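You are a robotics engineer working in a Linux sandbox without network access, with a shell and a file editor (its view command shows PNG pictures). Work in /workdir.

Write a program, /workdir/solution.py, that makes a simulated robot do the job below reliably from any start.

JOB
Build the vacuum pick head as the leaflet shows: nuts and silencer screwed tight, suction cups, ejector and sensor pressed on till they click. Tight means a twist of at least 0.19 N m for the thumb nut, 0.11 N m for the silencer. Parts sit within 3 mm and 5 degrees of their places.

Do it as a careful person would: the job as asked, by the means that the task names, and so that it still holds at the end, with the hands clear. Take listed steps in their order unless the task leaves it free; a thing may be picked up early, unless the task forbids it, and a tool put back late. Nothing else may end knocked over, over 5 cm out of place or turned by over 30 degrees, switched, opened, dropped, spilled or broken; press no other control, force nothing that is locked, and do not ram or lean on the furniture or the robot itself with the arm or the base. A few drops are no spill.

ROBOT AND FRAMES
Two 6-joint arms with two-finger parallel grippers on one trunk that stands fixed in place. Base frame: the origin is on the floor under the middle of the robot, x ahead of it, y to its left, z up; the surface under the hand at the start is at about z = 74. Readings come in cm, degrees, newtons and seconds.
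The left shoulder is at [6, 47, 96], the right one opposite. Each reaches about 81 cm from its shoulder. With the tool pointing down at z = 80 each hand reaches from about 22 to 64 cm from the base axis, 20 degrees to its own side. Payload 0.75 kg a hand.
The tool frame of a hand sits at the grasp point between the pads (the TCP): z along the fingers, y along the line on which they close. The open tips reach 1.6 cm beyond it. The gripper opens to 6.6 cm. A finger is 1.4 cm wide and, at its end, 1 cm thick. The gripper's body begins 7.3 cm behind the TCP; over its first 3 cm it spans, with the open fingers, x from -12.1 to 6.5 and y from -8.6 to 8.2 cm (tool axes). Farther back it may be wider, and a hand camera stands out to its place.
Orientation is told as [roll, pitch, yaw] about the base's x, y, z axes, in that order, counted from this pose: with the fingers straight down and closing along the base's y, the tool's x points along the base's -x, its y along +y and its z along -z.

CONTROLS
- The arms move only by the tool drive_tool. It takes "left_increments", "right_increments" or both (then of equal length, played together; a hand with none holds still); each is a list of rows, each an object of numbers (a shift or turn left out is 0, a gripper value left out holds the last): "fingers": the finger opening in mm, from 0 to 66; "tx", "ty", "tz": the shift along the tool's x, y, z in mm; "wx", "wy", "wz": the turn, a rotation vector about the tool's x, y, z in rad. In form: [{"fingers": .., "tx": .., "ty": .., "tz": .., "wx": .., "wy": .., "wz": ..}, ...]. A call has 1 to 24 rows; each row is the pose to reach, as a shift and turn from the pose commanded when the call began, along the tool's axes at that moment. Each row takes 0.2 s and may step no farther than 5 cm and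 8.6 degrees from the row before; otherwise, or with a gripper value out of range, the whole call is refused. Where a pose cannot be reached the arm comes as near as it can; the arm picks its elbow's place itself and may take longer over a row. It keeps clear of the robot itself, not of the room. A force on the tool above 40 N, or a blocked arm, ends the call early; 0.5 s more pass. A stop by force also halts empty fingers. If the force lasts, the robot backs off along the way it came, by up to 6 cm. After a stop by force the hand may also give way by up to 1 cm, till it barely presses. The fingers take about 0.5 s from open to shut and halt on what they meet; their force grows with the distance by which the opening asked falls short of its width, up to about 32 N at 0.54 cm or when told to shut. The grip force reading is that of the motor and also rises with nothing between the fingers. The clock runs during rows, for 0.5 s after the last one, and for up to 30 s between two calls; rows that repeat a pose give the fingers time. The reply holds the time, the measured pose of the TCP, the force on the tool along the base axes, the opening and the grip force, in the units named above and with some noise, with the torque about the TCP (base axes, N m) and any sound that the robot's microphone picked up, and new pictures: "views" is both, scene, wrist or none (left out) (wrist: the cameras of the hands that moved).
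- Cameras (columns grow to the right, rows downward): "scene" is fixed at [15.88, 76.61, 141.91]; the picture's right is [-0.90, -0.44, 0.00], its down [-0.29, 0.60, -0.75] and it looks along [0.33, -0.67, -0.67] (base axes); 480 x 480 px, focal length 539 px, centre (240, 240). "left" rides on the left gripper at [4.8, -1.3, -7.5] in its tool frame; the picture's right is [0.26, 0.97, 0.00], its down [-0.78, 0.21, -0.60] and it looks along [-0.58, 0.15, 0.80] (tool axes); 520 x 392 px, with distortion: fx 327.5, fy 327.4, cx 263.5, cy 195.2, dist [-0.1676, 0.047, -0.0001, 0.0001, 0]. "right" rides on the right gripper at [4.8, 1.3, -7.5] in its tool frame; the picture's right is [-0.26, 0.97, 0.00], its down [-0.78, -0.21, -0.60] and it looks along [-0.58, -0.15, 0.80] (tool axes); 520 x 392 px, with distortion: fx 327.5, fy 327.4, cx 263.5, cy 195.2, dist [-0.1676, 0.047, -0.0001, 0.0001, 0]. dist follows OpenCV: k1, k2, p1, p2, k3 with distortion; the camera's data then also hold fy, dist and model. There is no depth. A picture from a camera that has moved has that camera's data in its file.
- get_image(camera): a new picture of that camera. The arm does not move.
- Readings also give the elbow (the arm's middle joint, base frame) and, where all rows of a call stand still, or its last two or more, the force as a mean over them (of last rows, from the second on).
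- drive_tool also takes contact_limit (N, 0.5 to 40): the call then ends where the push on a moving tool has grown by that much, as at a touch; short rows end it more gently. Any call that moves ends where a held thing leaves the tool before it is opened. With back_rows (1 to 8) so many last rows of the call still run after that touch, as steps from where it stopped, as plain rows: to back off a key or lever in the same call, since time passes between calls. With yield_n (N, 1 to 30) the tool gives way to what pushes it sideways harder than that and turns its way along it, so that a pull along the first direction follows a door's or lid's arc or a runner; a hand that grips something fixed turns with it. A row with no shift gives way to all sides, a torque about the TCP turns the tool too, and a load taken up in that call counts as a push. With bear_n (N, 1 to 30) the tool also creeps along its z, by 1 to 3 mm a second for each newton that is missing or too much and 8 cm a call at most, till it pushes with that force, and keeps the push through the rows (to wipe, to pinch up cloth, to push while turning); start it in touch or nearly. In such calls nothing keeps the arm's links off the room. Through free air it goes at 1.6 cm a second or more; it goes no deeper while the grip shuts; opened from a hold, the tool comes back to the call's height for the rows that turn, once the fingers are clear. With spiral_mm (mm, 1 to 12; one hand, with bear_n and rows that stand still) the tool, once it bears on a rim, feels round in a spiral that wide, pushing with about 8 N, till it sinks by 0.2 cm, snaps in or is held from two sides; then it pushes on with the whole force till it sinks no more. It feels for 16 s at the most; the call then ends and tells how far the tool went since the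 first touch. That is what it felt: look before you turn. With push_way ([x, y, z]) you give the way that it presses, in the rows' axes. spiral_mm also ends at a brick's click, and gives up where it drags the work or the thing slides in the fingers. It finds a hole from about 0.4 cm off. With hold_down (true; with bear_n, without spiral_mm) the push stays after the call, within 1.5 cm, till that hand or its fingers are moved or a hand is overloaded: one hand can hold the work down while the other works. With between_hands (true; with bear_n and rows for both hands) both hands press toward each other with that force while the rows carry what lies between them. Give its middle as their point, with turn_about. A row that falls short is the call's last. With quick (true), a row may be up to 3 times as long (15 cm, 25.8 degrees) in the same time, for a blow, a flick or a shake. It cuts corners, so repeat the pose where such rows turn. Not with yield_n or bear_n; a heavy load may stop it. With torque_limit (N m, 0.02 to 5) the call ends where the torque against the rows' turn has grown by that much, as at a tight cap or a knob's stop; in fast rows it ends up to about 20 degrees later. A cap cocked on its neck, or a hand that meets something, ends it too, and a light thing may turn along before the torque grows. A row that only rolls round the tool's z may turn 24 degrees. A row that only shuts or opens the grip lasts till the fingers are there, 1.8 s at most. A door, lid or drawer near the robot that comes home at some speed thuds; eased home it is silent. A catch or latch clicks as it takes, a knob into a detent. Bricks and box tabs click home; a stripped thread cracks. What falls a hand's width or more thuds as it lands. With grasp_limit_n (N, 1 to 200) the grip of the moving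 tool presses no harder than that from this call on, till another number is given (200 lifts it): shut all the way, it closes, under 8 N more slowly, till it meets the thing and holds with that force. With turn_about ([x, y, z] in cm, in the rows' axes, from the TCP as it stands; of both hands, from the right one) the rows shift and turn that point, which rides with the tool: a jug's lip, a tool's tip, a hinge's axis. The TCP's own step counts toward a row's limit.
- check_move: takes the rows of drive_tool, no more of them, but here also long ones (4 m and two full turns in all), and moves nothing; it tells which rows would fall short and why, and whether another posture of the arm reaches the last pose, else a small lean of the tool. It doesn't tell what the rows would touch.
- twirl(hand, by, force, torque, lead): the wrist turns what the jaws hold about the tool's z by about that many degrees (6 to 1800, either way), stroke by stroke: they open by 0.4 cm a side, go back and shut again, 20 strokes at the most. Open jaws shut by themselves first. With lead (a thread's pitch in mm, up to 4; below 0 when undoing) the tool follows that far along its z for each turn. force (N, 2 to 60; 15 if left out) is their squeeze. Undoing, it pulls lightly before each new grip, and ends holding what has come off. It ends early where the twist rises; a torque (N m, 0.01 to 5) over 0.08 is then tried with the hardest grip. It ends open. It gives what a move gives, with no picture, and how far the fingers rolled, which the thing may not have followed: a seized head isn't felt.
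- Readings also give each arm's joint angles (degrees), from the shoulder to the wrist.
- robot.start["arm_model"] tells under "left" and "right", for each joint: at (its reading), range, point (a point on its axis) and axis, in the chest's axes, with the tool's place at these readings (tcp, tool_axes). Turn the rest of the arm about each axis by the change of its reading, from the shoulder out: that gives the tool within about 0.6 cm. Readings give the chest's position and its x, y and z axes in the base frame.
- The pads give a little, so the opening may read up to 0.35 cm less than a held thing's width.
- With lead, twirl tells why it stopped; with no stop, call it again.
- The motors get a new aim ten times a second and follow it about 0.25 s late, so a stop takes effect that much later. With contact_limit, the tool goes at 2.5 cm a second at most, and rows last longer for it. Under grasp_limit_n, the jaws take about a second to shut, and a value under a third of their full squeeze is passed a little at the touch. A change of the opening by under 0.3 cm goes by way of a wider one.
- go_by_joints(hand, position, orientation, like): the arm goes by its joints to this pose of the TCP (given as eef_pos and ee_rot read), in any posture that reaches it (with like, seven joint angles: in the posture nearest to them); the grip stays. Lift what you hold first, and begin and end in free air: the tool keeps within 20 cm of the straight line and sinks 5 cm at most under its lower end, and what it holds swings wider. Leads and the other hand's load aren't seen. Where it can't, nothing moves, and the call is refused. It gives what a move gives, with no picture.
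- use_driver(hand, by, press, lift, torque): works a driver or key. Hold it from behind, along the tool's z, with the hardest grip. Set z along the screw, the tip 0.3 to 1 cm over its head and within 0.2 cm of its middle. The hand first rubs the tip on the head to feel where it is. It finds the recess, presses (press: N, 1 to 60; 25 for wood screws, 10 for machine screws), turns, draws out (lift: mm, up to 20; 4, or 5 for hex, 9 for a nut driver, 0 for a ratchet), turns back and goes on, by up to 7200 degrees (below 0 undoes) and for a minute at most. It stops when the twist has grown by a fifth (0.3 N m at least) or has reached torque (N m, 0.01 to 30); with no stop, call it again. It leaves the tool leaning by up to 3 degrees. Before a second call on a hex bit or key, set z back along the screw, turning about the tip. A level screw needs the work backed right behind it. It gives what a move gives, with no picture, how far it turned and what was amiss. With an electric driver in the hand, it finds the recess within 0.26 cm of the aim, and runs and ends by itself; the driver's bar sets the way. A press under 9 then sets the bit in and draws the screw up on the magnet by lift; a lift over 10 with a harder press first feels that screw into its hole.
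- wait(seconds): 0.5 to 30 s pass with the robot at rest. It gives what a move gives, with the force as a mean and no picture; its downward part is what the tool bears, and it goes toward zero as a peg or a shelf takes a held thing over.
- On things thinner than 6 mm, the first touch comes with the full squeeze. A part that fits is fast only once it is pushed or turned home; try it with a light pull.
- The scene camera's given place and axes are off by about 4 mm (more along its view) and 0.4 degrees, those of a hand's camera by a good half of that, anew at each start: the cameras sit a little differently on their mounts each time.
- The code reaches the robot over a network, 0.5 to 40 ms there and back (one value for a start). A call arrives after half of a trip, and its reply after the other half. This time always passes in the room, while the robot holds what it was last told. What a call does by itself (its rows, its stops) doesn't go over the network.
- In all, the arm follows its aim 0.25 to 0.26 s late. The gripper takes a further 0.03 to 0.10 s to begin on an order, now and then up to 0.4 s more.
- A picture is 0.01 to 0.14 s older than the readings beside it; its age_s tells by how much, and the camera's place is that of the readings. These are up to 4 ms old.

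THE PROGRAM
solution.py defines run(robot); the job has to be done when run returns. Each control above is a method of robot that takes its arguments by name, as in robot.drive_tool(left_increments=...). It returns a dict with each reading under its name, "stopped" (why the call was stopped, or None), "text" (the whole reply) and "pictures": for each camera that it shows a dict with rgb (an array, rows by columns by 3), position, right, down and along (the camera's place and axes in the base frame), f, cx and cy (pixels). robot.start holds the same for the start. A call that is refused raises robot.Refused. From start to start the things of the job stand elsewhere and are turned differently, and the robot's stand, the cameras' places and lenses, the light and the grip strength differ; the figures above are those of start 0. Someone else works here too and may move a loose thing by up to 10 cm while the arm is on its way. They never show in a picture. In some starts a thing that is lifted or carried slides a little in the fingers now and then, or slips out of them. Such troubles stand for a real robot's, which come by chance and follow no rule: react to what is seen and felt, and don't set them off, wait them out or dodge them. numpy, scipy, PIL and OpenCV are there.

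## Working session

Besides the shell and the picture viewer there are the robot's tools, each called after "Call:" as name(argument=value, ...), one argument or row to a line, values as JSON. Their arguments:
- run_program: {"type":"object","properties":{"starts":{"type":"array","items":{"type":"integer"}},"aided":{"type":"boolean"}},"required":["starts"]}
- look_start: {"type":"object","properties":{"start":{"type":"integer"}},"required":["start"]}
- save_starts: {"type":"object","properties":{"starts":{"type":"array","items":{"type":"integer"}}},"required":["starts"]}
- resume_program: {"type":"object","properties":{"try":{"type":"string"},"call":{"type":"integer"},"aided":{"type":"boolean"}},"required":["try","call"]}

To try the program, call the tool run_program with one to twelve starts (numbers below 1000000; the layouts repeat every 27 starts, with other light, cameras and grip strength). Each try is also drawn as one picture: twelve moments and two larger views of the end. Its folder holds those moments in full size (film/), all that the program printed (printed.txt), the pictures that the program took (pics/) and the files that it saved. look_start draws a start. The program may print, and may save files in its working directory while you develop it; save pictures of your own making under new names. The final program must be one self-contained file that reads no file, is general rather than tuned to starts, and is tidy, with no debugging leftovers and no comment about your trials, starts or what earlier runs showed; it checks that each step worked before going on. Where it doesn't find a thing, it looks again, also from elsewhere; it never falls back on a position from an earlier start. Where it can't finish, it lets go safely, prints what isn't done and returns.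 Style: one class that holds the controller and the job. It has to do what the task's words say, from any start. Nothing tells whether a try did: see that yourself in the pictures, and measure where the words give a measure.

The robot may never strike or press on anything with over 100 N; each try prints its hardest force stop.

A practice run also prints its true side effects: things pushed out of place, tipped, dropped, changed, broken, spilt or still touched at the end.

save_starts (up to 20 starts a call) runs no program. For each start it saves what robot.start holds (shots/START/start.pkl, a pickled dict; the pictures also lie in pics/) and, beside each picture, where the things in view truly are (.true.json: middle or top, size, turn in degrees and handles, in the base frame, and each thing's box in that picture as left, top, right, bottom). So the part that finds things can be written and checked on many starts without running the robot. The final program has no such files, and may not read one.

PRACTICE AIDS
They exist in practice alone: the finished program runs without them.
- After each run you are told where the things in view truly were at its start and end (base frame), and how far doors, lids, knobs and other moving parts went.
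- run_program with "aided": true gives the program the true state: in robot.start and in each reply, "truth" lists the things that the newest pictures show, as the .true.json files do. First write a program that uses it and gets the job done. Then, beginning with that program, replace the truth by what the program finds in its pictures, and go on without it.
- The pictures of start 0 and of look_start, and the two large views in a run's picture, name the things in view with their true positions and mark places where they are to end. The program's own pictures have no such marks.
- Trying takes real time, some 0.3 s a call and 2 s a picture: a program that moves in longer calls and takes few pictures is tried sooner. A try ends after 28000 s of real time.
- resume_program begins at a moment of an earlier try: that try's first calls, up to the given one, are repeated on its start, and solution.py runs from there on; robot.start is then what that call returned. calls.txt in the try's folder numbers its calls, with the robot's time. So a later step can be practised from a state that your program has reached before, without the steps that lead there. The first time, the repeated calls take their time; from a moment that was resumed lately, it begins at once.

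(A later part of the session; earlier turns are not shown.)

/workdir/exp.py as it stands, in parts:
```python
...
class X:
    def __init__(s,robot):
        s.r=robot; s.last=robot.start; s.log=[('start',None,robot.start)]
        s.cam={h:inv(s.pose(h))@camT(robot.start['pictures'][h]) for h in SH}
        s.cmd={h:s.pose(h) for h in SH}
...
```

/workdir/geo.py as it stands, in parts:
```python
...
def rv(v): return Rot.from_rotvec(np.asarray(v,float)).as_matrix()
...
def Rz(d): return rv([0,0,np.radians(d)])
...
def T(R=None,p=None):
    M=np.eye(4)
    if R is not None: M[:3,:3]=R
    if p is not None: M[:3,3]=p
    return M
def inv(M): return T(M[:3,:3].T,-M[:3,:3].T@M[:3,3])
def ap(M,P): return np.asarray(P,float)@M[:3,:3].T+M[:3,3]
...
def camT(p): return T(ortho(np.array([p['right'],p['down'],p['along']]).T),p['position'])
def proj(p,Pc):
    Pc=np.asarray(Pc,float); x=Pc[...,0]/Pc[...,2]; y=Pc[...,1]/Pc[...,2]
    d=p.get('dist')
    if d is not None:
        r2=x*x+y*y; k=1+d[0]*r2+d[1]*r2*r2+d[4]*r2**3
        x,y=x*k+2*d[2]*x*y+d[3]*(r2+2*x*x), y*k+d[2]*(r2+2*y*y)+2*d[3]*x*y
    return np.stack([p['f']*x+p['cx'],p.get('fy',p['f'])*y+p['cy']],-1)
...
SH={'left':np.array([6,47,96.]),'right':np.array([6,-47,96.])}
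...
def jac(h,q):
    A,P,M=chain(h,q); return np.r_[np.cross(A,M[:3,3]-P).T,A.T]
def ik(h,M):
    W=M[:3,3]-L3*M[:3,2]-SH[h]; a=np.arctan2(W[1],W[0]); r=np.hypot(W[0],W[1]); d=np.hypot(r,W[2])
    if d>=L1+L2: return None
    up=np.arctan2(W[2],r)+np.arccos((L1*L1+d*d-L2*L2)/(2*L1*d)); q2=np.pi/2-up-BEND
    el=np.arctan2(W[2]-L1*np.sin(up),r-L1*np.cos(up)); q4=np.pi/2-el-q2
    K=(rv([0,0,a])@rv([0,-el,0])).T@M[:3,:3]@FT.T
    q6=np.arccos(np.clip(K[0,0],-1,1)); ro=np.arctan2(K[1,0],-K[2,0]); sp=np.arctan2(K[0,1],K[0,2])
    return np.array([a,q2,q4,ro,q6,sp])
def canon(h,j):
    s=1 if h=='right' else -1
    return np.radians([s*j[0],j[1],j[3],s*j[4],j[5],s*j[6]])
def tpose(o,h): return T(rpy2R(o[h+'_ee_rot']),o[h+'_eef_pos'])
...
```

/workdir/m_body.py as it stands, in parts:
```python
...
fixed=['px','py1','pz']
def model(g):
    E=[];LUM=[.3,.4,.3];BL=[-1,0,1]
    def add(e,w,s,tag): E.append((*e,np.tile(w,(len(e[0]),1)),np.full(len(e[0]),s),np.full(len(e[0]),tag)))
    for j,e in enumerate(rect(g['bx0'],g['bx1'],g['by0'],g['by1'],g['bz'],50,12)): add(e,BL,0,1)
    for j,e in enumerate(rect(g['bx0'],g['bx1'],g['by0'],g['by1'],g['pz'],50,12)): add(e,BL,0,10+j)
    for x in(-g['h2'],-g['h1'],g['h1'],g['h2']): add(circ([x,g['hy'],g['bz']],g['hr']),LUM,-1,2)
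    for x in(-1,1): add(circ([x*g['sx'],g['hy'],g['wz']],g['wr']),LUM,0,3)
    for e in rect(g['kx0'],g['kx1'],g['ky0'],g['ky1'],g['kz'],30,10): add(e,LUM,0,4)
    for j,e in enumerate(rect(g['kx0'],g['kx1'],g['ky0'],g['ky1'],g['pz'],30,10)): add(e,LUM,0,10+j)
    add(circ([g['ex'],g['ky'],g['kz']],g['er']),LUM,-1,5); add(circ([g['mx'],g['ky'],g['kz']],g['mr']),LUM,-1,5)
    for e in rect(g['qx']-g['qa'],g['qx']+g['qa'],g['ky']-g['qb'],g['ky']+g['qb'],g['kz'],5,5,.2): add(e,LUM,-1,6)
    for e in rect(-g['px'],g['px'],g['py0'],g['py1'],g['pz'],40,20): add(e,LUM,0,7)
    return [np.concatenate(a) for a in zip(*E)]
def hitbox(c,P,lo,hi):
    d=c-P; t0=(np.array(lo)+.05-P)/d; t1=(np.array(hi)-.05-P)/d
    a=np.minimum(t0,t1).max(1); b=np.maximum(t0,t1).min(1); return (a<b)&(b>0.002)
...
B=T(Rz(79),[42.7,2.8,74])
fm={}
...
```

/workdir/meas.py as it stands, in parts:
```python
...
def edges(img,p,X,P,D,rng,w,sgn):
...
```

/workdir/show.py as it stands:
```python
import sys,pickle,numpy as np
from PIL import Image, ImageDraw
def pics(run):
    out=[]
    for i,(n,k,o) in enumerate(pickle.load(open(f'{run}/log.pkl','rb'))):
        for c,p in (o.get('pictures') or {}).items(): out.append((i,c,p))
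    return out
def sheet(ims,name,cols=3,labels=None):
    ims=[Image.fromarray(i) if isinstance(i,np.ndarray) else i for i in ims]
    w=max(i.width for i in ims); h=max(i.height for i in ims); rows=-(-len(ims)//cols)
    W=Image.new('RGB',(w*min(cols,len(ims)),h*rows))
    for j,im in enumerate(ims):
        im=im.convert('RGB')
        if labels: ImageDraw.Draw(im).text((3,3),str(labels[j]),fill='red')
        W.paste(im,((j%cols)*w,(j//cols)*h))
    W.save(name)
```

Call:
run_program(
  starts=[1,6,11],
  aided=true,
)

```text
start 1: the program ran to its end; ended at 178 s after 126 calls; force stops 2, the hardest at 52 N; side effects: none; picture: runs/005_start1/film.png
truly, at the start (base frame, cm): pick head body middle [38.5, -9.0, 76.4], turned -176.0 degrees; brass stem middle [57.2, 21.0, 76.6], turned -13.0 degrees; brass stem middle [56.2, 25.5, 76.6], turned 174.0 degrees; brass stem middle [59.9, 31.3, 76.6], turned -89.0 degrees; brass stem middle [46.7, 3.2, 76.6], turned 132.0 degrees; retaining strip middle [58.0, -44.2, 75.4], turned -85.0 degrees; thumb nut middle [59.0, -3.3, 74.7], turned 57.0 degrees; thumb nut middle [31.4, -40.9, 74.7], turned -163.0 degrees; silencer middle [55.8, -18.8, 76.2], turned 67.0 degrees; ejector cartridge middle [29.8, -32.6, 75.6], turned -3.0 degrees; vacuum sensor middle [35.8, -25.1, 76.2], turned -65.0 degrees; suction cup middle [42.2, 11.3, 74.9], turned -167.0 degrees; suction cup middle [34.4, 1.0, 74.9], turned 3.0 degrees; suction cup middle [51.4, 10.9, 74.9], turned 21.0 degrees; suction cup middle [54.8, 5.2, 74.9], turned -134.0 degrees; fitting stand middle [40.1, -32.4, 75.0], turned -90.0 degrees
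truly, at the end (base frame, cm): pick head body middle [38.7, -8.6, 76.4], turned -176.0 degrees; brass stem middle [57.2, 21.0, 76.6], turned -13.0 degrees; brass stem middle [56.2, 25.5, 76.6], turned 174.0 degrees; brass stem middle [59.9, 31.3, 76.6], turned -89.0 degrees; brass stem middle [46.7, 3.2, 76.6], turned 132.0 degrees; retaining strip middle [58.0, -44.2, 75.4], turned -85.0 degrees; thumb nut middle [59.0, -3.3, 74.7], turned 57.0 degrees; thumb nut middle [31.4, -40.9, 74.7], turned -163.0 degrees; silencer middle [55.8, -18.8, 76.2], turned 67.0 degrees; ejector cartridge middle [29.8, -32.6, 75.6], turned -3.0 degrees; vacuum sensor middle [35.8, -25.1, 76.2], turned -65.0 degrees; suction cup middle [42.2, 11.3, 74.9], turned -167.0 degrees; suction cup middle [34.4, 1.0, 74.9], turned 3.0 degrees; suction cup middle [51.4, 10.9, 74.9], turned 21.0 degrees; suction cup middle [54.8, 5.2, 74.9], turned -134.0 degrees; fitting stand middle [40.1, -32.4, 75.0], turned -90.0 degrees
he force on the tool passed its limit at 48 N (the readings are from after the stop); the commanded pose is now the measured one
-3 [0.26 0.07 2.18] [3.6, 4.6, -3.4] [0.16, -0.11, 0.03] None
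-1 [ 0.13 -0.09  3.84] [0.8, 0.3, -5.3] [0.14, -0.14, 0.02] None
1 [ 0.13 -0.07  5.89] [-0.1, -1.3, -4.8] [0.15, -0.13, 0.02] None
3 [ 0.07 -0.14  7.92] [1.8, 0.7, -4.3] [0.15, -0.14, -0.02] None
5 [ 0.03 -0.15 10.  ] [0.2, 0.6, -4.4] [0.13, -0.12, 0.0] None
10 [ 0.04 -0.15 15.01] [0.5, 0.2, -4.8] [0.17, -0.1, -0.01] None
clock: 166.8
left_eef_pos: [25.9, 40.03, 101.54]
left_ee_rot: [0.0, 0.7, -20.1]
left_contact_force: [0.0, -0.1, 0.4]
left_mean force: [0.45, -0.1, 0.17]
left_ft_torque: [0.04, -0.03, 0.01]
left_finger_gap: 6.6
left_finger_force: 0.0
left_joint angles: [19.4, -27.2, 0.0, 124.7, 0.0, 83.2, -0.7]
left_elbow: [-1.56, 50.09, 125.23]
right_eef_pos: [38.78, -5.65, 84.37]
right_ee_rot: [2.1, -2.3, 4.4]
right_contact_force: [0.2, -0.9, 1.7]
right_mean force: [0.2, -0.16, 2.23]
right_ft_torque: [-0.13, 0.1, -0.01]
right_finger_gap: 0.01
right_finger_force: 21.8
right_joint angles: [51.7, 39.7, 0.0, 71.7, -0.3, 65.5, 47.3]
right_elbow: [20.74, -28.5, 115.16]
right joints allow a turn about the tool's z of: [120.0, -220.0]
chest position: [0.01, 0.0, 95.98]
chest axes: [[1.0, 0.0, 0.0], [0.0, 1.0, 0.0], [0.0, 0.0, 1.0]]
stops so far: 2, the hardest at 52 N
2 [0.14 0.15 7.84] [-2.4, -1.7, -0.6] None [{'name': 'pick head body', 'centre': [38.7, -8.6, 76.4], 'size': [29.0, 11.3, 4.8], 'yaw': -176.0, 'tilt': 0, 'foot_top_z': [74.0, 78.8]}]
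4 [-0.04 -0.08  8.89] [-0.8, 0.1, -4.5] None [{'name': 'pick head body', 'centre': [38.7, -8.6, 76.4], 'size': [29.0, 11.3, 4.8], 'yaw': -176.0, 'tilt': 0, 'foot_top_z': [74.0, 78.8]}]
6 [-0.12 -0.16 11.01] [-0.2, -0.4, -4.6] None [{'name': 'pick head body', 'centre': [38.7, -8.6, 76.4], 'size': [29.0, 11.3, 4.8], 'yaw': -176.0, 'tilt': 0, 'foot_top_z': [74.0, 78.8]}]
8 [-0.1  -0.14 12.94] [-1.1, -0.5, -4.4] None [{'name': 'pick head body', 'centre': [38.7, -8.6, 76.4], 'size': [29.0, 11.3, 4.8], 'yaw': -176.0, 'tilt': 0, 'foot_top_z': [74.0, 78.8]}]
8 [-7.7  -0.07 13.43] [5.1, 8.6, -1.5] None [{'name': 'pick head body', 'centre': [38.7, -8.6, 76.4], 'size': [29.0, 11.3, 4.8], 'yaw': -176.0, 'tilt': 0, 'foot_top_z': [74.0, 78.8]}]
8 [-7.35  0.53  7.32] [0.1, 0.9, 3.3] None [{'name': 'pick head body', 'centre': [38.7, -8.6, 76.4], 'size': [29.0, 11.3, 4.8], 'yaw': -176.0, 'tilt': 0, 'foot_top_z': [74.0, 78.8]}]
t2 315.1300892829895

start 6: the program ran to its end; ended at 175 s after 125 calls; force stops 2, the hardest at 50 N; side effects: none; picture: runs/005_start6/film.png
truly, at the start (base frame, cm): pick head body middle [40.3, -6.0, 76.4], turned -110.0 degrees; brass stem middle [40.1, 17.5, 76.6], turned -78.0 degrees; brass stem middle [32.4, 25.3, 76.6], turned 115.0 degrees; brass stem middle [30.8, 18.1, 76.6], turned 72.0 degrees; brass stem middle [54.3, 3.4, 76.6], turned 110.0 degrees; retaining strip middle [58.5, -32.1, 75.5], turned -100.0 degrees; thumb nut middle [42.8, -39.4, 75.3], turned 162.0 degrees; thumb nut middle [74.9, -30.9, 74.7], turned -158.0 degrees; silencer middle [69.7, -23.9, 76.2], turned -22.0 degrees; ejector cartridge middle [52.0, -28.0, 75.6], turned -16.0 degrees; vacuum sensor middle [36.7, -45.2, 75.6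], turned -6.0 degrees; suction cup middle [58.0, 18.2, 74.9], turned -47.0 degrees; suction cup middle [56.6, -6.5, 74.9], turned -82.0 degrees; suction cup middle [57.9, 8.9, 74.9], turned -23.0 degrees; fitting stand middle [45.5, -32.0, 75.0], turned -90.0 degrees; stem stand middle [50.5, 27.0, 74.9], turned -90.0 degrees
truly, at the end (base frame, cm): pick head body middle [40.3, -6.0, 76.4], turned -110.0 degrees; brass stem middle [40.1, 17.5, 76.6], turned -78.0 degrees; brass stem middle [32.4, 25.3, 76.6], turned 115.0 degrees; brass stem middle [30.8, 18.1, 76.6], turned 72.0 degrees; brass stem middle [54.3, 3.4, 76.6], turned 110.0 degrees; retaining strip middle [58.5, -32.1, 75.5], turned -100.0 degrees; thumb nut middle [42.8, -39.4, 75.3], turned 162.0 degrees; thumb nut middle [74.9, -30.9, 74.7], turned -158.0 degrees; silencer middle [69.7, -23.9, 76.2], turned -22.0 degrees; ejector cartridge middle [52.0, -28.0, 75.6], turned -16.0 degrees; vacuum sensor middle [36.7, -45.2, 75.6], turned -6.0 degrees; suction cup middle [60.9, 41.9, 74.9], turned -46.0 degrees; suction cup middle [58.0, 18.2, 74.9], turned -47.0 degrees; suction cup middle [56.6, -6.5, 74.9], turned -82.0 degrees; suction cup middle [57.9, 8.9, 74.9], turned -23.0 degrees; fitting stand middle [45.5, -32.0, 75.0], turned -90.0 degrees
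tool passed its limit at 50 N (the readings are from after the stop); the commanded pose is now the measured one
-3 [ 0.07 -0.41  2.25] [1.7, 1.8, -4.5] [0.12, -0.07, -0.02] None
-1 [ 0.07 -0.42  4.17] [0.6, 0.8, -5.3] [0.15, -0.13, 0.04] None
1 [ 0.07 -0.4   6.11] [-0.8, -0.2, -4.4] [0.13, -0.13, -0.03] None
3 [ 0.06 -0.4   8.15] [0.7, 0.0, -4.2] [0.16, -0.03, 0.04] None
5 [ 0.08 -0.37 10.25] [-1.2, -0.8, -4.3] [0.13, -0.06, -0.01] None
10 [ 0.18 -0.25 15.26] [-0.1, -0.4, -4.4] [0.15, -0.08, 0.03] None
clock: 163.2
left_eef_pos: [25.92, 40.0, 101.71]
left_ee_rot: [0.0, 0.7, -20.0]
left_contact_force: [1.1, -0.1, -0.7]
left_mean force: [0.47, -0.13, -0.11]
left_ft_torque: [0.02, -0.02, 0.02]
left_finger_gap: 6.6
left_finger_force: 0.1
left_joint angles: [19.4, -27.2, 0.0, 124.3, 0.0, 83.6, -0.7]
left_elbow: [-1.81, 49.81, 125.3]
right_eef_pos: [38.29, -4.92, 84.26]
right_ee_rot: [-0.8, -1.5, 70.9]
right_contact_force: [-1.8, -2.2, 1.1]
right_mean force: [-1.48, -2.0, 1.58]
right_ft_torque: [0.08, 0.01, 0.01]
right_finger_gap: 0.0
right_finger_force: 24.1
right_joint angles: [52.6, 41.4, 0.0, 68.8, -0.3, 68.2, -18.2]
right_elbow: [20.68, -27.74, 114.51]
right joints allow a turn about the tool's z of: [190.0, -150.0]
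chest position: [-0.0, 0.0, 96.0]
chest axes: [[1.0, 0.0, 0.0], [0.0, 1.0, 0.0], [0.0, 0.0, 1.0]]
stops so far: 2, the hardest at 50 N
2 [ 0.31 -0.26  7.83] [-0.6, -1.3, -2.5] None [{'name': 'pick head body', 'centre': [40.3, -6.0, 76.4], 'size': [29.0, 11.3, 4.8], 'yaw': -110.0, 'tilt': 0, 'foot_top_z': [74.0, 78.8]}]
4 [ 0.21 -0.43  9.06] [-0.5, 0.3, -5.1] None [{'name': 'pick head body', 'centre': [40.3, -6.0, 76.4], 'size': [29.0, 11.3, 4.8], 'yaw': -110.0, 'tilt': 0, 'foot_top_z': [74.0, 78.8]}]
6 [ 0.18 -0.46 11.05] [-0.9, -0.3, -3.8] None [{'name': 'pick head body', 'centre': [40.3, -6.0, 76.4], 'size': [29.0, 11.3, 4.8], 'yaw': -110.0, 'tilt': 0, 'foot_top_z': [74.0, 78.8]}]
8 [ 0.19 -0.43 13.12] [0.3, 0.0, -5.0] None [{'name': 'pick head body', 'centre': [40.3, -6.0, 76.4], 'size': [29.0, 11.3, 4.8], 'yaw': -110.0, 'tilt': 0, 'foot_top_z': [74.0, 78.8]}]
8 [-7.62 -0.35 13.6 ] [5.7, 8.4, -0.6] None [{'name': 'pick head body', 'centre': [40.3, -6.0, 76.4], 'size': [29.0, 11.3, 4.8], 'yaw': -110.0, 'tilt': 0, 'foot_top_z': [74.0, 78.8]}]
8 [-7.37  0.11  7.45] [0.8, 0.9, 3.0] None [{'name': 'pick head body', 'centre': [40.3, -6.0, 76.4], 'size': [29.0, 11.3, 4.8], 'yaw': -110.0, 'tilt': 0, 'foot_top_z': [74.0, 78.8]}]
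t2 316.6795446872711

start 11: the program ran to its end; ended at 173 s after 126 calls; force stops 2, the hardest at 55 N; side effects: none; picture: runs/005_start11/film.png
truly, at the start (base frame, cm): pick head body middle [37.9, -7.0, 76.4], turned -91.0 degrees; brass stem middle [55.4, -5.5, 76.6], turned 28.0 degrees; brass stem middle [58.7, 26.1, 76.6], turned -170.0 degrees; brass stem middle [46.7, 11.8, 76.6], turned -175.0 degrees; brass stem middle [26.1, 29.5, 76.6], turned 153.0 degrees; retaining strip middle [28.3, -38.9, 74.4], turned -82.0 degrees; thumb nut middle [49.6, 5.2, 74.7], turned 159.0 degrees; thumb nut middle [59.2, -23.4, 74.7], turned 52.0 degrees; silencer middle [62.4, -32.7, 76.2], turned -129.0 degrees; ejector cartridge middle [35.5, -44.7, 75.6], turned 156.0 degrees; vacuum sensor middle [51.9, -25.3, 75.6], turned 92.0 degrees; suction cup middle [48.2, 39.6, 74.9], turned -14.0 degrees; suction cup middle [50.6, 33.6, 75.5], turned -5.0 degrees; suction cup middle [55.8, 19.3, 74.9], turned -102.0 degrees; suction cup middle [31.1, 11.9, 74.9], turned -128.0 degrees; stem stand middle [45.5, 27.0, 74.9], turned -90.0 degrees
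truly, at the end (base frame, cm): pick head body middle [37.9, -6.9, 76.4], turned -91.0 degrees; brass stem middle [55.4, -5.5, 76.6], turned 28.0 degrees; brass stem middle [58.7, 26.1, 76.6], turned -170.0 degrees; brass stem middle [46.7, 11.8, 76.6], turned -175.0 degrees; brass stem middle [26.1, 29.5, 76.6], turned 153.0 degrees; retaining strip middle [28.3, -38.9, 74.4], turned -82.0 degrees; thumb nut middle [49.6, 5.2, 74.7], turned 159.0 degrees; thumb nut middle [59.2, -23.4, 74.7], turned 52.0 degrees; silencer middle [62.4, -32.7, 76.2], turned -129.0 degrees; ejector cartridge middle [35.5, -44.7, 75.6], turned 156.0 degrees; vacuum sensor middle [51.9, -25.3, 75.6], turned 92.0 degrees; suction cup middle [48.2, 39.6, 74.9], turned -14.0 degrees; suction cup middle [50.6, 33.6, 75.5], turned -5.0 degrees; suction cup middle [55.8, 19.3, 74.9], turned -102.0 degrees; suction cup middle [31.1, 11.9, 74.9], turned -128.0 degrees; fitting stand middle [40.5, -32.0, 75.0], turned -90.0 degrees
ter the stop); the commanded pose is now the measured one
-5 [ 0.42 -0.12  1.73] [-3.7, -6.0, 15.5] [-0.33, 0.46, 0.08] None
-3 [ 0.25 -0.31  1.79] [1.2, 2.3, -3.1] [0.21, -0.11, 0.01] None
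-1 [ 0.02 -0.61  3.29] [0.3, 0.7, -3.8] [0.18, -0.12, -0.02] None
1 [ 0.06 -0.6   5.3 ] [-0.5, -0.8, -4.8] [0.2, -0.13, 0.01] None
3 [ 0.1  -0.55  7.25] [0.0, -0.1, -4.6] [0.16, -0.14, 0.0] None
5 [ 0.06 -0.61  9.31] [0.2, -0.4, -4.4] [0.19, -0.15, 0.02] None
10 [ 0.18 -0.52 14.13] [-0.6, -0.4, -4.6] [0.17, -0.14, 0.0] None
clock: 161.7
left_eef_pos: [26.0, 39.97, 101.66]
left_ee_rot: [0.0, 0.5, -20.1]
left_contact_force: [-0.2, -0.1, -0.3]
left_mean force: [0.46, -0.4, -0.03]
left_ft_torque: [0.03, 0.05, 0.0]
left_finger_gap: 6.61
left_finger_force: 0.0
left_joint angles: [19.4, -27.2, 0.0, 124.4, 0.0, 83.3, -0.8]
left_elbow: [-2.1, 49.76, 125.41]
right_eef_pos: [35.55, -6.87, 82.97]
right_ee_rot: [-1.2, -1.1, 89.9]
right_contact_force: [1.4, 2.0, 1.6]
right_mean force: [1.5, 2.28, 2.05]
right_ft_torque: [-0.2, 0.06, -0.01]
right_finger_gap: 0.01
right_finger_force: 22.2
right_joint angles: [53.8, 36.3, 0.0, 80.8, -0.4, 61.3, -36.0]
right_elbow: [19.42, -28.73, 116.4]
right joints allow a turn about the tool's z of: [210.0, -140.0]
chest position: [-0.0, -0.01, 95.99]
chest axes: [[1.0, 0.0, 0.0], [0.0, 1.0, 0.0], [0.0, 0.0, 1.0]]
stops so far: 2, the hardest at 55 N
2 [ 0.12 -0.39  6.5 ] [-2.3, -2.3, -3.2] None [{'name': 'pick head body', 'centre': [37.9, -6.9, 76.4], 'size': [29.0, 11.3, 4.8], 'yaw': -91.0, 'tilt': 0, 'foot_top_z': [74.0, 78.8]}]
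4 [-0.01 -0.53  8.06] [-1.0, 0.1, -3.5] None [{'name': 'pick head body', 'centre': [37.9, -6.9, 76.4], 'size': [29.0, 11.3, 4.8], 'yaw': -91.0, 'tilt': 0, 'foot_top_z': [74.0, 78.8]}]
6 [-0.02 -0.57 10.11] [-0.5, 1.2, -4.2] None [{'name': 'pick head body', 'centre': [37.9, -6.9, 76.4], 'size': [29.0, 11.3, 4.8], 'yaw': -91.0, 'tilt': 0, 'foot_top_z': [74.0, 78.8]}]
8 [ 0.04 -0.55 12.16] [1.0, 1.7, -3.7] None [{'name': 'pick head body', 'centre': [37.9, -6.9, 76.4], 'size': [29.0, 11.3, 4.8], 'yaw': -91.0, 'tilt': 0, 'foot_top_z': [74.0, 78.8]}]
8 [-7.6  -0.56 12.65] [4.7, 7.6, -1.2] None [{'name': 'pick head body', 'centre': [37.9, -6.9, 76.4], 'size': [29.0, 11.3, 4.8], 'yaw': -91.0, 'tilt': 0, 'foot_top_z': [74.0, 78.8]}]
8 [-7.41 -0.11  6.53] [1.0, 1.2, 2.3] None [{'name': 'pick head body', 'centre': [37.9, -6.9, 76.4], 'size': [29.0, 11.3, 4.8], 'yaw': -91.0, 'tilt': 0, 'foot_top_z': [74.0, 78.8]}]
t2 307.36053943634033
```

```bash
cd /workdir; sed -n 3,12p runs/005_start1/printed.txt | cut -c1-250; grep t0 runs/005_start*/printed.txt
cat > track.py <<'E'
from meas import *
G=dict(bx0=-14,bx1=14,by0=-4.6,by1=-1.0,bz=2.6,hy=-2.8,h1=2.5,h2=7.5,hr=.63,sx=12.4,wr=.8,wz=2.93,kx0=-7.5,kx1=7.5,ky0=1.6,ky1=5.0,kz=2.45,ky=3.3,ex=-5.5,er=.65,mx=0,mr=.515,qx=5.5,qa=.77,qb=.57,py0=-5.5,py1=5.62,px=14.43,pz=.6)
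src=open('/workdir/m_body.py').read(); exec(src[src.index('def model'):src.index('PP=')])
def fit(p,X,fm,rngs=(8,6,4,3,2,2),G=G):
    P,D,w,sg,tag=model(G); img=p['rgb'].astype(np.float32)
    for rng in rngs:
        q,n,ok,st=edges(img,p,X,P,D,rng,w,sg); cc=inv(X)[:3,3]
        ok&=~hitbox(cc,P,[G['bx0'],G['by0'],0],[G['bx1'],G['by1'],G['bz']])&~hitbox(cc,P,[G['kx0'],G['ky0'],0],[G['kx1'],G['ky1'],G['kz']])&(tag!=7)
        ok&=fm[np.clip(q[:,1],0,391).astype(int),np.clip(q[:,0],0,519).astype(int)]==0
        if ok.sum()<20: return X,0,None,None
        def res(u): return ((proj(p,ap(T(rv(u[:3]),u[3:])@X,P[ok]))-q[ok])*n[ok]).sum(1)
        s=least_squares(res,np.zeros(6),loss='cauchy',f_scale=max(.3,rng/6),max_nfev=10); X=T(rv(s.x[:3]),s.x[3:])@X
    return X,(np.abs(s.fun)<.5).mean(),np.linalg.inv(s.jac.T@s.jac+1e-9*np.eye(6))*.2**2,(q,n,ok)
def coarse(p,X,fm):
    im=p['rgb'].astype(np.float32); im=im/np.median(im[fm==0],0)*120; bl=((im[...,2]-im[...,0])/(im.sum(2)+30)>.16).astype(np.float32)*2-1; bl[fm>0]=0
    g=np.array([[x,y,G['bz']] for x in np.linspace(-15,15,100) for y in np.linspace(-5.3,-.3,17)])
    wt=np.where((np.abs(g[:,0])<14)&(np.abs(g[:,1]+2.8)<1.8),1.,-.5)
    for x,r in((-7.5,.6),(-2.5,.6),(2.5,.6),(7.5,.6),(12.4,.8),(-12.4,.8)): wt[np.hypot(g[:,0]-x,g[:,1]+2.8)<r]=-6
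    def sc(v):
        Pc=ap(T(rv(v[:3]),v[3:])@X,g); uv=proj(p,Pc); uv[(np.abs(Pc[:,0]/Pc[:,2])>1.1)|(np.abs(Pc[:,1]/Pc[:,2])>.9)]=-9
        return (cv2.remap(bl,uv[None,:,0].astype('f'),uv[None,:,1].astype('f'),1)[0]*wt).sum()
    rng=np.random.default_rng(0); v=np.zeros(6); b=sc(v)
    for it in range(1500):
        u=v+rng.normal(size=6)*[.04,.04,.03,.15,.15,.25]*rng.choice([1,.3,.1]); s=sc(u)-40*np.sum(u[3:]**2)
        if s>b: v,b=u,s
    return T(rv(v[:3]),v[3:])@X
if __name__=='__main__':
    out={}
    for st in (1,6,11):
        L=pickle.load(open(f'runs/005_start{st}/log.pkl','rb')); b=[t for t in L[0][2]['truth'] if 'body' in t['name']][0]; B=T(Rz(b['yaw']),[*b['centre'][:2],74])
        for h in SH:
            S=[(i,o) for i,(n,k,o) in enumerate(L) if h in (o.get('pictures') or {}) and o.get('cmd',[0])[0]==h][:46]
            mx=np.array([o['pictures'][h]['rgb'].max(2) for i,o in S]).max(0); fm=cv2.dilate((mx<np.percentile(mx,50)*.55).astype(np.uint8),np.ones((9,9)))
            R=[]
            for i,o in S:
                p=o['pictures'][h]; X,sc,cov,ob=fit(p,coarse(p,inv(camT(p))@B,fm),fm)
                R.append(dict(i=i,C=B@inv(X),C0=camT(p),sc=sc,cov=cov,o={k:v for k,v in o.items() if k not in('pictures','truth')},X=X,p=p,fm=fm))
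            out[st,h]=R; print(st,h,np.round([r['sc'] for r in R],2))
    pickle.dump(out,open('tmp/cal.pkl','wb'))
E
export OMP_NUM_THREADS=1 OPENBLAS_NUM_THREADS=1; time python3 track.py
```

```text
6 [ 0.1  -0.03  5.77] [1.0, 1.0, 2.0] [-0.22, 0.06, 0.02] None
3 [-0.02 -0.16  2.65] [0.3, -0.3, 3.0] [-0.15, 0.08, 0.02] None
2 [ 0.01 -0.11  1.75] [2.4, 1.9, 2.1] [-0.15, 0.06, 0.02] None
1 [ 0.05 -0.1   1.58] [-3.3, -4.7, 18.3] [-0.2, 0.23, 0.04] None
0 [ 0.08 -0.09  1.56] [-5.9, -9.2, 29.3] [-0.32, 0.41, 0.06] None
-1 [ 0.2  -0.08  1.65] [1.4, -0.6, 0.9] [-0.03, 0.02, -0.03] stopped in row 3 (right hand): the force on the tool passed its limit at 52 N (the readings are from after the stop); the commanded pose is now the measured one
-2 [0.38 0.12 1.61] [0.8, -2.1, 8.7] [-0.16, 0.23, 0.04] None
-3 [0.4  0.19 1.6 ] [-4.4, -5.8, 22.7] [-0.31, 0.51, 0.07] None
-4 [0.48 0.35 1.59] [-8.3, -13.1, 31.9] [-0.4, 0.59, 0.14] None
-5 [0.64 0.52 1.64] [1.7, 0.9, 2.2] [0.13, -0.03, 0.02] stopped in row 3 (right hand): the force on the tool passed its limit at 48 N (the readings are from after the stop); the commanded pose is now the measured one
runs/005_start1/printed.txt:t0 1797837742.5874286
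runs/005_start11/printed.txt:t0 1797837742.5729873
runs/005_start6/printed.txt:t0 1797837742.5899732
1 left [0.81 0.89 0.91 0.84 0.82 0.81 0.8  0.85 0.77 0.78 0.82 0.92 0.82 0.85
 0.79 0.83 0.87 0.77 0.77 0.72 0.79 0.75 0.76 0.75 0.77 0.74 0.75 0.74
 0.77 0.77 0.74 0.73 0.77 0.75 0.76 0.76 0.77 0.77 0.72 0.76 0.74 0.76
 0.76 0.76 0.74 0.75]
1 right [0.49 0.94 0.41 0.41 0.94 0.68 0.42 0.98 0.69 0.94 0.43 0.97 0.92 0.98
 0.95 0.9  0.49 0.43 0.45 0.96 0.9  0.98 0.98 0.97 0.99 0.96 0.98 0.98
 0.97 0.99 0.99 0.98 0.99 0.99 0.98 0.98 0.99 0.99 0.98 0.98 0.98 0.98
 0.98 0.99 0.98 0.99]
6 left [0.89 0.87 0.89 0.88 0.92 0.89 0.77 0.85 0.85 0.82 0.84 0.89 0.81 0.85
 0.89 0.9  0.83 0.84 0.75 0.89 0.84 0.78 0.87 0.8  0.85 0.88 0.86 0.85
 0.85 0.86 0.85 0.86 0.86 0.86 0.87 0.85 0.84 0.84 0.85 0.85 0.89 0.82
 0.83 0.86 0.85 0.87]
6 right [0.55 0.91 0.48 0.44 0.9  0.7  0.86 0.82 0.9  0.89 0.47 0.42 0.47 0.43
 0.67 0.89 0.98 0.47 0.89 0.86 0.9  0.41 0.49 0.37 0.5  0.43 0.5  0.48
 0.34 0.39 0.43 0.44 0.41 0.4  0.46 0.45 0.38 0.49 0.5  0.55 0.39 0.41
 0.45 0.45 0.45 0.53]
11 left [0.95 0.94 0.95 0.98 0.99 0.94 0.93 0.87 0.91 0.91 0.93 0.95 0.92 0.61
 0.96 0.99 0.95 0.82 0.91 0.89 0.97 0.93 0.95 0.86 0.93 0.96 0.95 0.95
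 0.95 0.93 0.93 0.96 0.95 0.88 0.91 0.91 0.92 0.94 0.92 0.95 0.92 0.91
 0.91 0.92 0.91 0.94]
11 right [0.98 0.88 0.85 0.87 0.9  0.94 0.71 0.9  0.95 0.63 0.97 0.86 0.94 0.9
 0.96 0.69 0.88 0.89 0.55 0.54 0.77 0.92 0.92 0.92 0.93 0.92 0.92 0.93
 0.9  0.88 0.94 0.94 0.92 0.94 0.91 0.92 0.83 0.45 0.93 0.92 0.91 0.95
 0.94 0.92 0.91 0.91]
real	3m15.250s
user	3m13.669s
sys	0m0.632s
```

```bash
cd /workdir; cat > an1.py <<'E'
import pickle,sys
from geo import *
np.set_printoptions(linewidth=200,suppress=True,precision=2)
out=pickle.load(open('tmp/cal.pkl','rb'))
for key in [(1,'right'),(11,'left')]:
    h=key[1]; R=out[key]; print(key); qp=None
    for r in R:
        M0=tpose(r['o'],h); q=canon(h,r['o'][h+'_joint angles']); X=inv(M0)@r['C0']; Mt=r['C']@inv(X)
        qq=ik(h,M0); qt=ik(h,Mt)
        if r['sc']>.8 and qt is not None: print('q',np.degrees(q).round(0).astype(int),'dq',np.sign((np.degrees(q-qp)).round(0) if qp is not None else q*0).astype(int),'lag',np.degrees(r['o']['cmd'][1]-qq),'err',np.degrees(qt-qq))
        qp=q
E
python3 an1.py
```

```text
(1, 'right')
q [59 29 78  0 76 83] dq [ 1 -1  1  0  1  1] lag [ 0.27 -2.63  0.22 -0.11  0.08  0.43] err [ 0.42  1.45 -3.16 -1.93  3.27 -2.56]
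q [ 49  12 110   0  46  -1] dq [ 0 -1  1  0 -1  1] lag [ 0.   -2.42  0.31 -0.11 -0.39  0.38] err [ 0.83  0.13 -0.98 -2.29  2.52 -2.03]
q [58 13 96  0 72 49] dq [ 1  1 -1 -1  1  1] lag [ 0.16  0.19 -1.36 -0.18  0.75  0.21] err [ 0.61  0.96 -2.25 -1.91  2.93 -2.37]
q [ 58  21 100   0  61  29] dq [ 1 -1  1  0 -1  1] lag [ 0.15 -2.43  0.32  0.07 -0.44  0.16] err [ 0.66  0.47 -1.61 -1.97  2.82 -2.41]
q [46 39 59  0 85  5] dq [ 1 -1 -1  0  1  1] lag [ 0.09 -2.79 -0.53  0.02  0.2   0.38] err [ 0.42  0.86 -2.31 -1.64  3.04 -2.65]
q [54 34 78  0 70 78] dq [ 1 -1  1  0 -1  1] lag [ 0.28 -2.73  0.39 -0.1  -0.54  0.4 ] err [ 0.58  1.14 -2.82 -1.97  3.05 -2.38]
q [48 31 72  0 84 -3] dq [-1 -1 -1  0  1 -1] lag [-0.13 -2.63 -0.87 -0.07  0.45 -0.46] err [ 0.49  0.47 -1.54 -1.85  2.53 -2.37]
q [60 23 90  0 66 78] dq [ 1 -1  1  0 -1  1] lag [ 0.11 -2.27 -0.22 -0.02  0.08  0.3 ] err [ 0.5   1.17 -2.67 -1.94  3.12 -2.39]
q [63 20 86  0 76 86] dq [ 1 -1 -1  0  1  1] lag [ 0.19 -2.33 -1.08  0.11  0.72  0.19] err [ 0.37  1.02 -2.24 -1.91  2.45 -2.54]
q [ 46  23 101   0  41   3] dq [ 1 -1  1  0 -1  1] lag [ 0.48 -2.6   0.51 -0.39 -0.76  1.13] err [ 0.84  0.21 -1.17 -2.45  2.74 -1.86]
q [ 57  12 100   0  71  20] dq [ 1 -1 -1  0  1  1] lag [ 0.44 -2.3  -1.14  0.11  1.07  0.65] err [ 0.73  0.62 -1.56 -2.05  2.48 -2.09]
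q [ 51  32  81   0  68 -14] dq [-1  1 -1  0 -1 -1] lag [-0.26  0.09 -1.31 -0.13  0.06 -0.25] err [ 0.62  0.15 -1.11 -2.11  2.65 -2.16]
q [47 32 67  0 86  6] dq [-1  0 -1  0  1  1] lag [-0.18 -0.36 -1.2   0.    0.69  0.3 ] err [ 0.57  0.89 -2.3  -1.84  3.03 -2.44]
q [48 32 67  0 86  7] dq [1 0 0 0 0 0] lag [-0.02 -0.42 -0.75  0.16  0.28 -0.16] err [ 0.47  0.87 -2.27 -1.75  3.01 -2.47]
q [47 32 66  0 86  6] dq [-1  0  0  0  0  0] lag [-0.21 -0.38 -0.65  0.08  0.05  0.16] err [ 0.54  0.83 -2.17 -1.79  2.92 -2.44]
q [46 32 67  0 86  7] dq [-1  0  0  0  0  0] lag [-0.24 -0.32 -0.73  0.08  0.27 -0.07] err [ 0.44  0.34 -1.13 -1.6   1.98 -2.55]
q [47 32 67  0 86  7] dq [1 0 0 0 0 0] lag [ 0.19 -0.38 -0.71 -0.02  0.32 -0.03] err [ 0.52  0.89 -2.3  -1.84  3.03 -2.37]
q [47 34 67  0 86  7] dq [0 1 0 0 0 0] lag [ 0.08 -0.13 -0.56  0.06  0.09 -0.13] err [ 0.57  0.84 -2.22 -1.84  2.94 -2.37]
q [47 34 66  0 86  7] dq [0 0 0 0 0 0] lag [ 0.09 -2.1  -0.58 -0.04  0.1  -0.11] err [ 0.54  0.78 -2.08 -1.81  2.83 -2.4 ]
q [47 33 66  0 87  7] dq [ 0 -1  0  0  0  0] lag [ 0.09 -2.82 -0.43 -0.01 -0.23 -0.13] err [ 0.55  0.9  -2.24 -1.83  2.92 -2.41]
q [47 33 66  0 87  7] dq [0 0 0 0 0 0] lag [ 0.11 -0.84 -0.34 -0.   -0.3  -0.11] err [ 0.5   0.9  -2.31 -1.77  3.   -2.47]
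q [47 33 67  0 87  7] dq [0 0 1 0 0 0] lag [ 0.1  -0.87  0.42  0.   -0.34 -0.11] err [ 0.57  0.86 -2.3  -1.89  2.93 -2.37]
q [47 33 66  0 87  7] dq [ 0  0 -1  0  0  0] lag [ 0.06 -0.86 -0.55  0.07 -0.28 -0.16] err [ 0.52  0.87 -2.22 -1.82  2.96 -2.43]
q [47 33 65  0 86  7] dq [ 0  0 -1  0  0  0] lag [ 0.07 -0.85 -0.89  0.02 -0.14 -0.16] err [ 0.56  0.91 -2.33 -1.85  3.05 -2.36]
q [47 33 66  0 86  7] dq [0 0 0 0 0 0] lag [ 0.07 -0.81  0.27 -0.   -0.03 -0.15] err [ 0.45  0.82 -2.23 -1.72  2.9  -2.49]
q [47 33 66  1 87  7] dq [0 0 0 1 0 0] lag [ 0.08 -0.78 -0.01  0.25 -0.14 -0.07] err [ 0.47  0.99 -2.5  -1.75  3.19 -2.45]
q [47 33 66  0 86  6] dq [ 0  0  0 -1  0  0] lag [ 0.04 -0.8  -0.24 -0.03  0.07  0.12] err [ 0.54  0.91 -2.29 -1.81  2.97 -2.41]
q [47 33 66 -1 86  6] dq [ 0  0  0 -1  0  0] lag [ 0.05 -0.89 -0.08 -0.23 -0.15  0.05] err [ 0.49  0.83 -2.15 -1.76  2.92 -2.49]
q [47 33 66  0 86  6] dq [0 0 0 1 0 0] lag [ 0.05 -0.91 -0.04  0.26 -0.15  0.11] err [ 0.47  0.93 -2.38 -1.77  3.1  -2.51]
q [47 33 66  0 88  6] dq [0 0 0 0 1 0] lag [ 0.07 -0.83 -0.23  0.13  0.27  0.15] err [ 0.57  0.89 -2.26 -1.86  2.96 -2.38]
q [47 33 66  0 87  6] dq [ 0  0  0  0 -1  0] lag [ 0.05 -0.88 -0.14  0.01 -0.56  0.13] err [ 0.57  0.81 -2.12 -1.84  2.85 -2.38]
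q [47 33 66  0 85  6] dq [ 0  0  0  0 -1  0] lag [ 0.05 -0.84 -0.2  -0.02 -0.53  0.12] err [ 0.51  0.84 -2.15 -1.81  2.93 -2.4 ]
q [47 33 66  0 86  6] dq [0 0 0 0 1 0] lag [ 0.04 -0.87 -0.15  0.01  0.35  0.11] err [ 0.57  0.76 -1.99 -1.84  2.75 -2.35]
q [47 33 66  0 87  8] dq [0 0 0 0 1 1] lag [ 0.02 -0.86 -0.14  0.01 -0.29  0.21] err [ 0.51  0.88 -2.26 -1.78  2.98 -2.44]
q [47 33 66  0 87  7] dq [ 0  0  0  0  0 -1] lag [ 0.03 -0.86 -0.12  0.01 -0.3  -0.19] err [ 0.54  0.82 -2.16 -1.81  2.9  -2.38]
q [47 33 66  0 87  5] dq [ 0  0  0  0  0 -1] lag [ 0.02 -0.85 -0.13  0.05 -0.29 -0.21] err [ 0.52  0.78 -2.08 -1.79  2.84 -2.43]
(11, 'left')
q [-58  45  48   0  88 -41] dq [0 0 0 0 0 0] lag [-0.22 -0.04 -1.53  0.16  0.78 -0.61] err [-1.72 -0.22  0.14  3.89 -0.1  -2.04]
q [-63  54  39   0  89 -46] dq [-1  1 -1  0  1 -1] lag [-0.15 -0.19 -1.01 -0.04 -0.15 -0.31] err [-1.52  0.22 -0.75  3.73  0.43 -1.81]
q [-53  46  52   0  85  26] dq [ 1 -1  1  0 -1  1] lag [ 0.24 -3.02 -0.19 -0.06  0.35  0.63] err [-1.45  0.39 -1.08  3.72  0.86 -1.92]
q [-59  40  56   0  87 -52] dq [-1 -1  1  0  1 -1] lag [-0.23 -2.83 -0.24  0.12  0.3  -0.3 ] err [-1.72  0.04 -0.32  3.84  0.16 -1.93]
q [-58  40  53   0  88 -50] dq [ 0  0 -1  0  1  1] lag [ 0.23 -0.86 -1.31 -0.08  0.53  0.51] err [-1.74  0.12 -0.41  3.8   0.26 -2.04]
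q [-58  39  61   0  84 -48] dq [ 0 -1  1  0 -1  1] lag [ 0.05 -2.97  0.39 -0.   -0.54  0.3 ] err [-1.84  0.41 -0.99  3.95  0.66 -2.28]
q [-57  -8 132   0  25  -2] dq [ 1 -1  1  0 -1  1] lag [ 0.11 -2.09 -0.11 -0.1   0.22  0.27] err [-2.68 -0.55  0.12  6.79  0.7  -5.57]
q [-58  55  40   0  86 -70] dq [-1  1 -1  0  1 -1] lag [-0.17 -0.28 -1.05  0.    0.47 -0.34] err [-1.61  0.01 -0.26  3.74  0.09 -1.86]
q [-59  50  53   0  80 -26] dq [-1 -1  1  0 -1  1] lag [-0.02 -2.88 -0.23 -0.18  0.03  0.55] err [-1.63  0.27 -0.74  3.89  0.54 -2.16]
q [-61  56  36   0  90 -54] dq [-1  1 -1  0  1 -1] lag [-0.16 -0.36 -0.75  0.09  0.05 -0.49] err [-1.61 -0.04 -0.09  3.86 -0.07 -1.89]
q [-63  53  44   0  86 -77] dq [-1 -1  1  0 -1 -1] lag [-0.17 -3.41  0.66  0.08 -0.55 -0.49] err [-1.64  0.7  -1.53  3.76  0.84 -1.93]
q [-58  35  69   0  71  18] dq [ 1 -1  1  0 -1  1] lag [ 0.19 -2.79 -0.05 -0.16 -0.02  0.54] err [-1.6   0.1  -0.43  3.94  0.4  -2.05]
q [-57  41  61   0  79  17] dq [ 1  1 -1  0  1 -1] lag [ 0.21 -0.14 -1.13  0.06  0.42 -0.38] err [-1.56  0.03 -0.43  3.85  0.35 -1.91]
q [-56  36  61   0  84   6] dq [ 1  1 -1  1  1 -1] lag [ 0.21 -0.41 -0.67 -0.01  0.23 -0.11] err [-1.65  0.13 -0.53  3.81  0.27 -1.86]
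q [-51  53  37   0  91  73] dq [ 1  1 -1  0  1  1] lag [ 0.24 -0.89  0.16 -0.14 -0.56  0.6 ] err [-1.51  0.39 -1.    3.88  0.48 -1.98]
q [-52  45  61   0  73  72] dq [ 0 -1  1  0 -1  0] lag [-0.22 -3.36  0.63 -0.08 -0.56 -0.32] err [-1.53  0.32 -1.01  4.07  0.69 -2.  ]
q [-56  54  31   0  96   5] dq [-1  1 -1  0  1 -1] lag [-0.11 -0.36 -0.68 -0.08  0.14 -0.31] err [-1.8  -0.01 -0.16  4.3   0.   -2.08]
q [-54  51  34   0  98  56] dq [ 1 -1  1  0  1  1] lag [ 0.19 -3.02  0.07 -0.05  0.01  0.31] err [-1.38  1.91 -4.05  3.72  2.44 -1.52]
q [-58  45  56   0  78   2] dq [-1 -1  1  0 -1 -1] lag [-0.18 -3.25  0.69  0.02 -0.71 -0.61] err [-1.17 -1.25  1.96  3.89 -0.62 -1.58]
q [-57  32  67   0  83 -12] dq [ 1 -1  1  0  1 -1] lag [ 0.17 -2.61 -0.31 -0.05  0.76 -0.51] err [-1.76  0.21 -0.72  3.86  0.59 -2.13]
q [-57  11 110   1  36 -10] dq [-1 -1  1  1 -1  1] lag [-0.12 -2.41  0.53 -0.01 -0.87  0.43] err [-2.08 -0.12 -0.26  5.06  0.75 -3.41]
q [-56  29  77   0  70  23] dq [ 1  1 -1 -1  1  1] lag [ 0.16  0.32 -1.74  0.04  0.86  0.29] err [-1.61 -0.09 -0.18  3.9   0.19 -2.2 ]
q [-54  30  76   0  71  23] dq [ 1  0 -1  0  1  0] lag [ 0.07 -0.16 -0.93  0.    0.12 -0.08] err [-1.65  0.01 -0.31  3.92  0.32 -2.06]
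q [-56  30  76   0  71  23] dq [-1  0  0  0  0  0] lag [-0.11 -0.07 -1.06 -0.01  0.38 -0.05] err [-1.59  0.03 -0.36  3.9   0.38 -2.03]
q [-57  30  76   0  71  23] dq [-1  0  0  0  0  0] lag [-0.16 -0.18 -0.92 -0.    0.13 -0.02] err [-1.64  0.09 -0.44  3.97  0.4  -2.12]
q [-56  30  76   0  71  23] dq [1 0 0 0 0 0] lag [ 0.28 -0.18 -0.92 -0.05  0.26 -0.05] err [-1.65  0.09 -0.46  3.9   0.45 -1.99]
q [-56  31  76   0  71  23] dq [0 1 0 0 0 0] lag [ 0.14  0.06 -0.64 -0.09  0.12 -0.02] err [-1.62 -0.03 -0.33  3.92  0.33 -2.03]
q [-56  32  76   0  71  23] dq [0 0 0 0 0 0] lag [ 0.08 -2.01 -0.68  0.01  0.2  -0.1 ] err [-1.62  0.06 -0.4   3.93  0.39 -2.05]
q [-56  30  76   0  71  23] dq [ 0 -1  0  0  0  0] lag [ 0.06 -2.54 -0.79  0.06  0.23 -0.11] err [-1.62  0.08 -0.36  3.94  0.32 -2.03]
q [-56  30  76   0  71  23] dq [0 0 0 0 0 0] lag [ 0.02 -0.55 -0.75  0.1   0.29 -0.17] err [-1.59  0.04 -0.33  3.88  0.3  -1.98]
q [-56  30  77   0  71  23] dq [0 0 1 0 0 0] lag [ 0.05 -0.65  0.07 -0.02  0.03 -0.12] err [-1.61  0.02 -0.32  3.9   0.3  -2.03]
q [-56  30  76   0  71  23] dq [ 0  0 -1  0  0  0] lag [ 0.04 -0.59 -0.44 -0.02 -0.25 -0.12] err [-1.63  0.03 -0.34  3.9   0.37 -2.04]
q [-56  30  74   0  71  23] dq [ 0  0 -1  0  0  0] lag [ 0.06 -0.59 -0.4  -0.03 -0.28 -0.05] err [-1.62  0.06 -0.32  3.93  0.4  -2.08]
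q [-56  30  75   0  71  23] dq [0 0 1 0 0 0] lag [ 0.07 -0.57  0.   -0.03  0.04 -0.07] err [-1.6   0.06 -0.37  3.95  0.37 -2.03]
q [-56  30  75   1  71  23] dq [0 0 0 1 0 0] lag [ 0.06 -0.62  0.07  0.09 -0.28  0.04] err [-1.61  0.02 -0.34  3.9   0.38 -2.04]
q [-56  30  75   0  71  23] dq [ 0  0  0 -1  0  0] lag [ 0.09 -0.6   0.01 -0.39 -0.22  0.06] err [-1.62  0.05 -0.37  3.93  0.35 -2.04]
q [-56  30  75  -1  71  23] dq [ 0  0  0 -1  0  0] lag [ 0.01 -0.64  0.02 -0.17 -0.13 -0.07] err [-1.6   0.   -0.24  3.92  0.23 -2.01]
q [-56  30  75   0  71  23] dq [0 0 0 1 0 0] lag [ 0.03 -0.62 -0.22  0.08  0.05 -0.05] err [-1.6   0.09 -0.49  3.9   0.45 -2.05]
q [-56  30  75   0  72  23] dq [0 0 0 0 1 0] lag [-0.02 -0.66 -0.14  0.07  0.22 -0.11] err [-1.61  0.07 -0.45  3.89  0.4  -2.  ]
q [-56  30  75   0  71  23] dq [ 0  0  0  0 -1  0] lag [ 0.01 -0.64 -0.17  0.01 -0.39 -0.06] err [-1.6   0.09 -0.45  3.91  0.52 -2.04]
q [-56  30  75   0  70  23] dq [ 0  0  0  0 -1  0] lag [ 0.01 -0.7  -0.09  0.03 -0.61 -0.13] err [-1.65  0.04 -0.37  3.97  0.36 -2.08]
q [-56  30  75   0  71  23] dq [0 0 0 0 1 0] lag [ 0.01 -0.68 -0.08  0.03  0.11 -0.04] err [-1.62  0.01 -0.29  3.94  0.24 -2.04]
q [-56  30  75   0  71  24] dq [0 0 0 0 0 1] lag [-0.   -0.65 -0.15  0.03 -0.26  0.23] err [-1.6   0.08 -0.44  3.93  0.41 -2.02]
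q [-56  30  75   0  71  23] dq [ 0  0  0  0  0 -1] lag [-0.01 -0.74  0.   -0.06 -0.42 -0.35] err [-1.59  0.1  -0.44  3.88  0.38 -1.99]
q [-56  30  75   0  71  22] dq [ 0  0  0  0  0 -1] lag [ 0.03 -0.73 -0.01 -0.25 -0.37 -0.26] err [-1.6   0.07 -0.42  3.89  0.39 -1.99]
```

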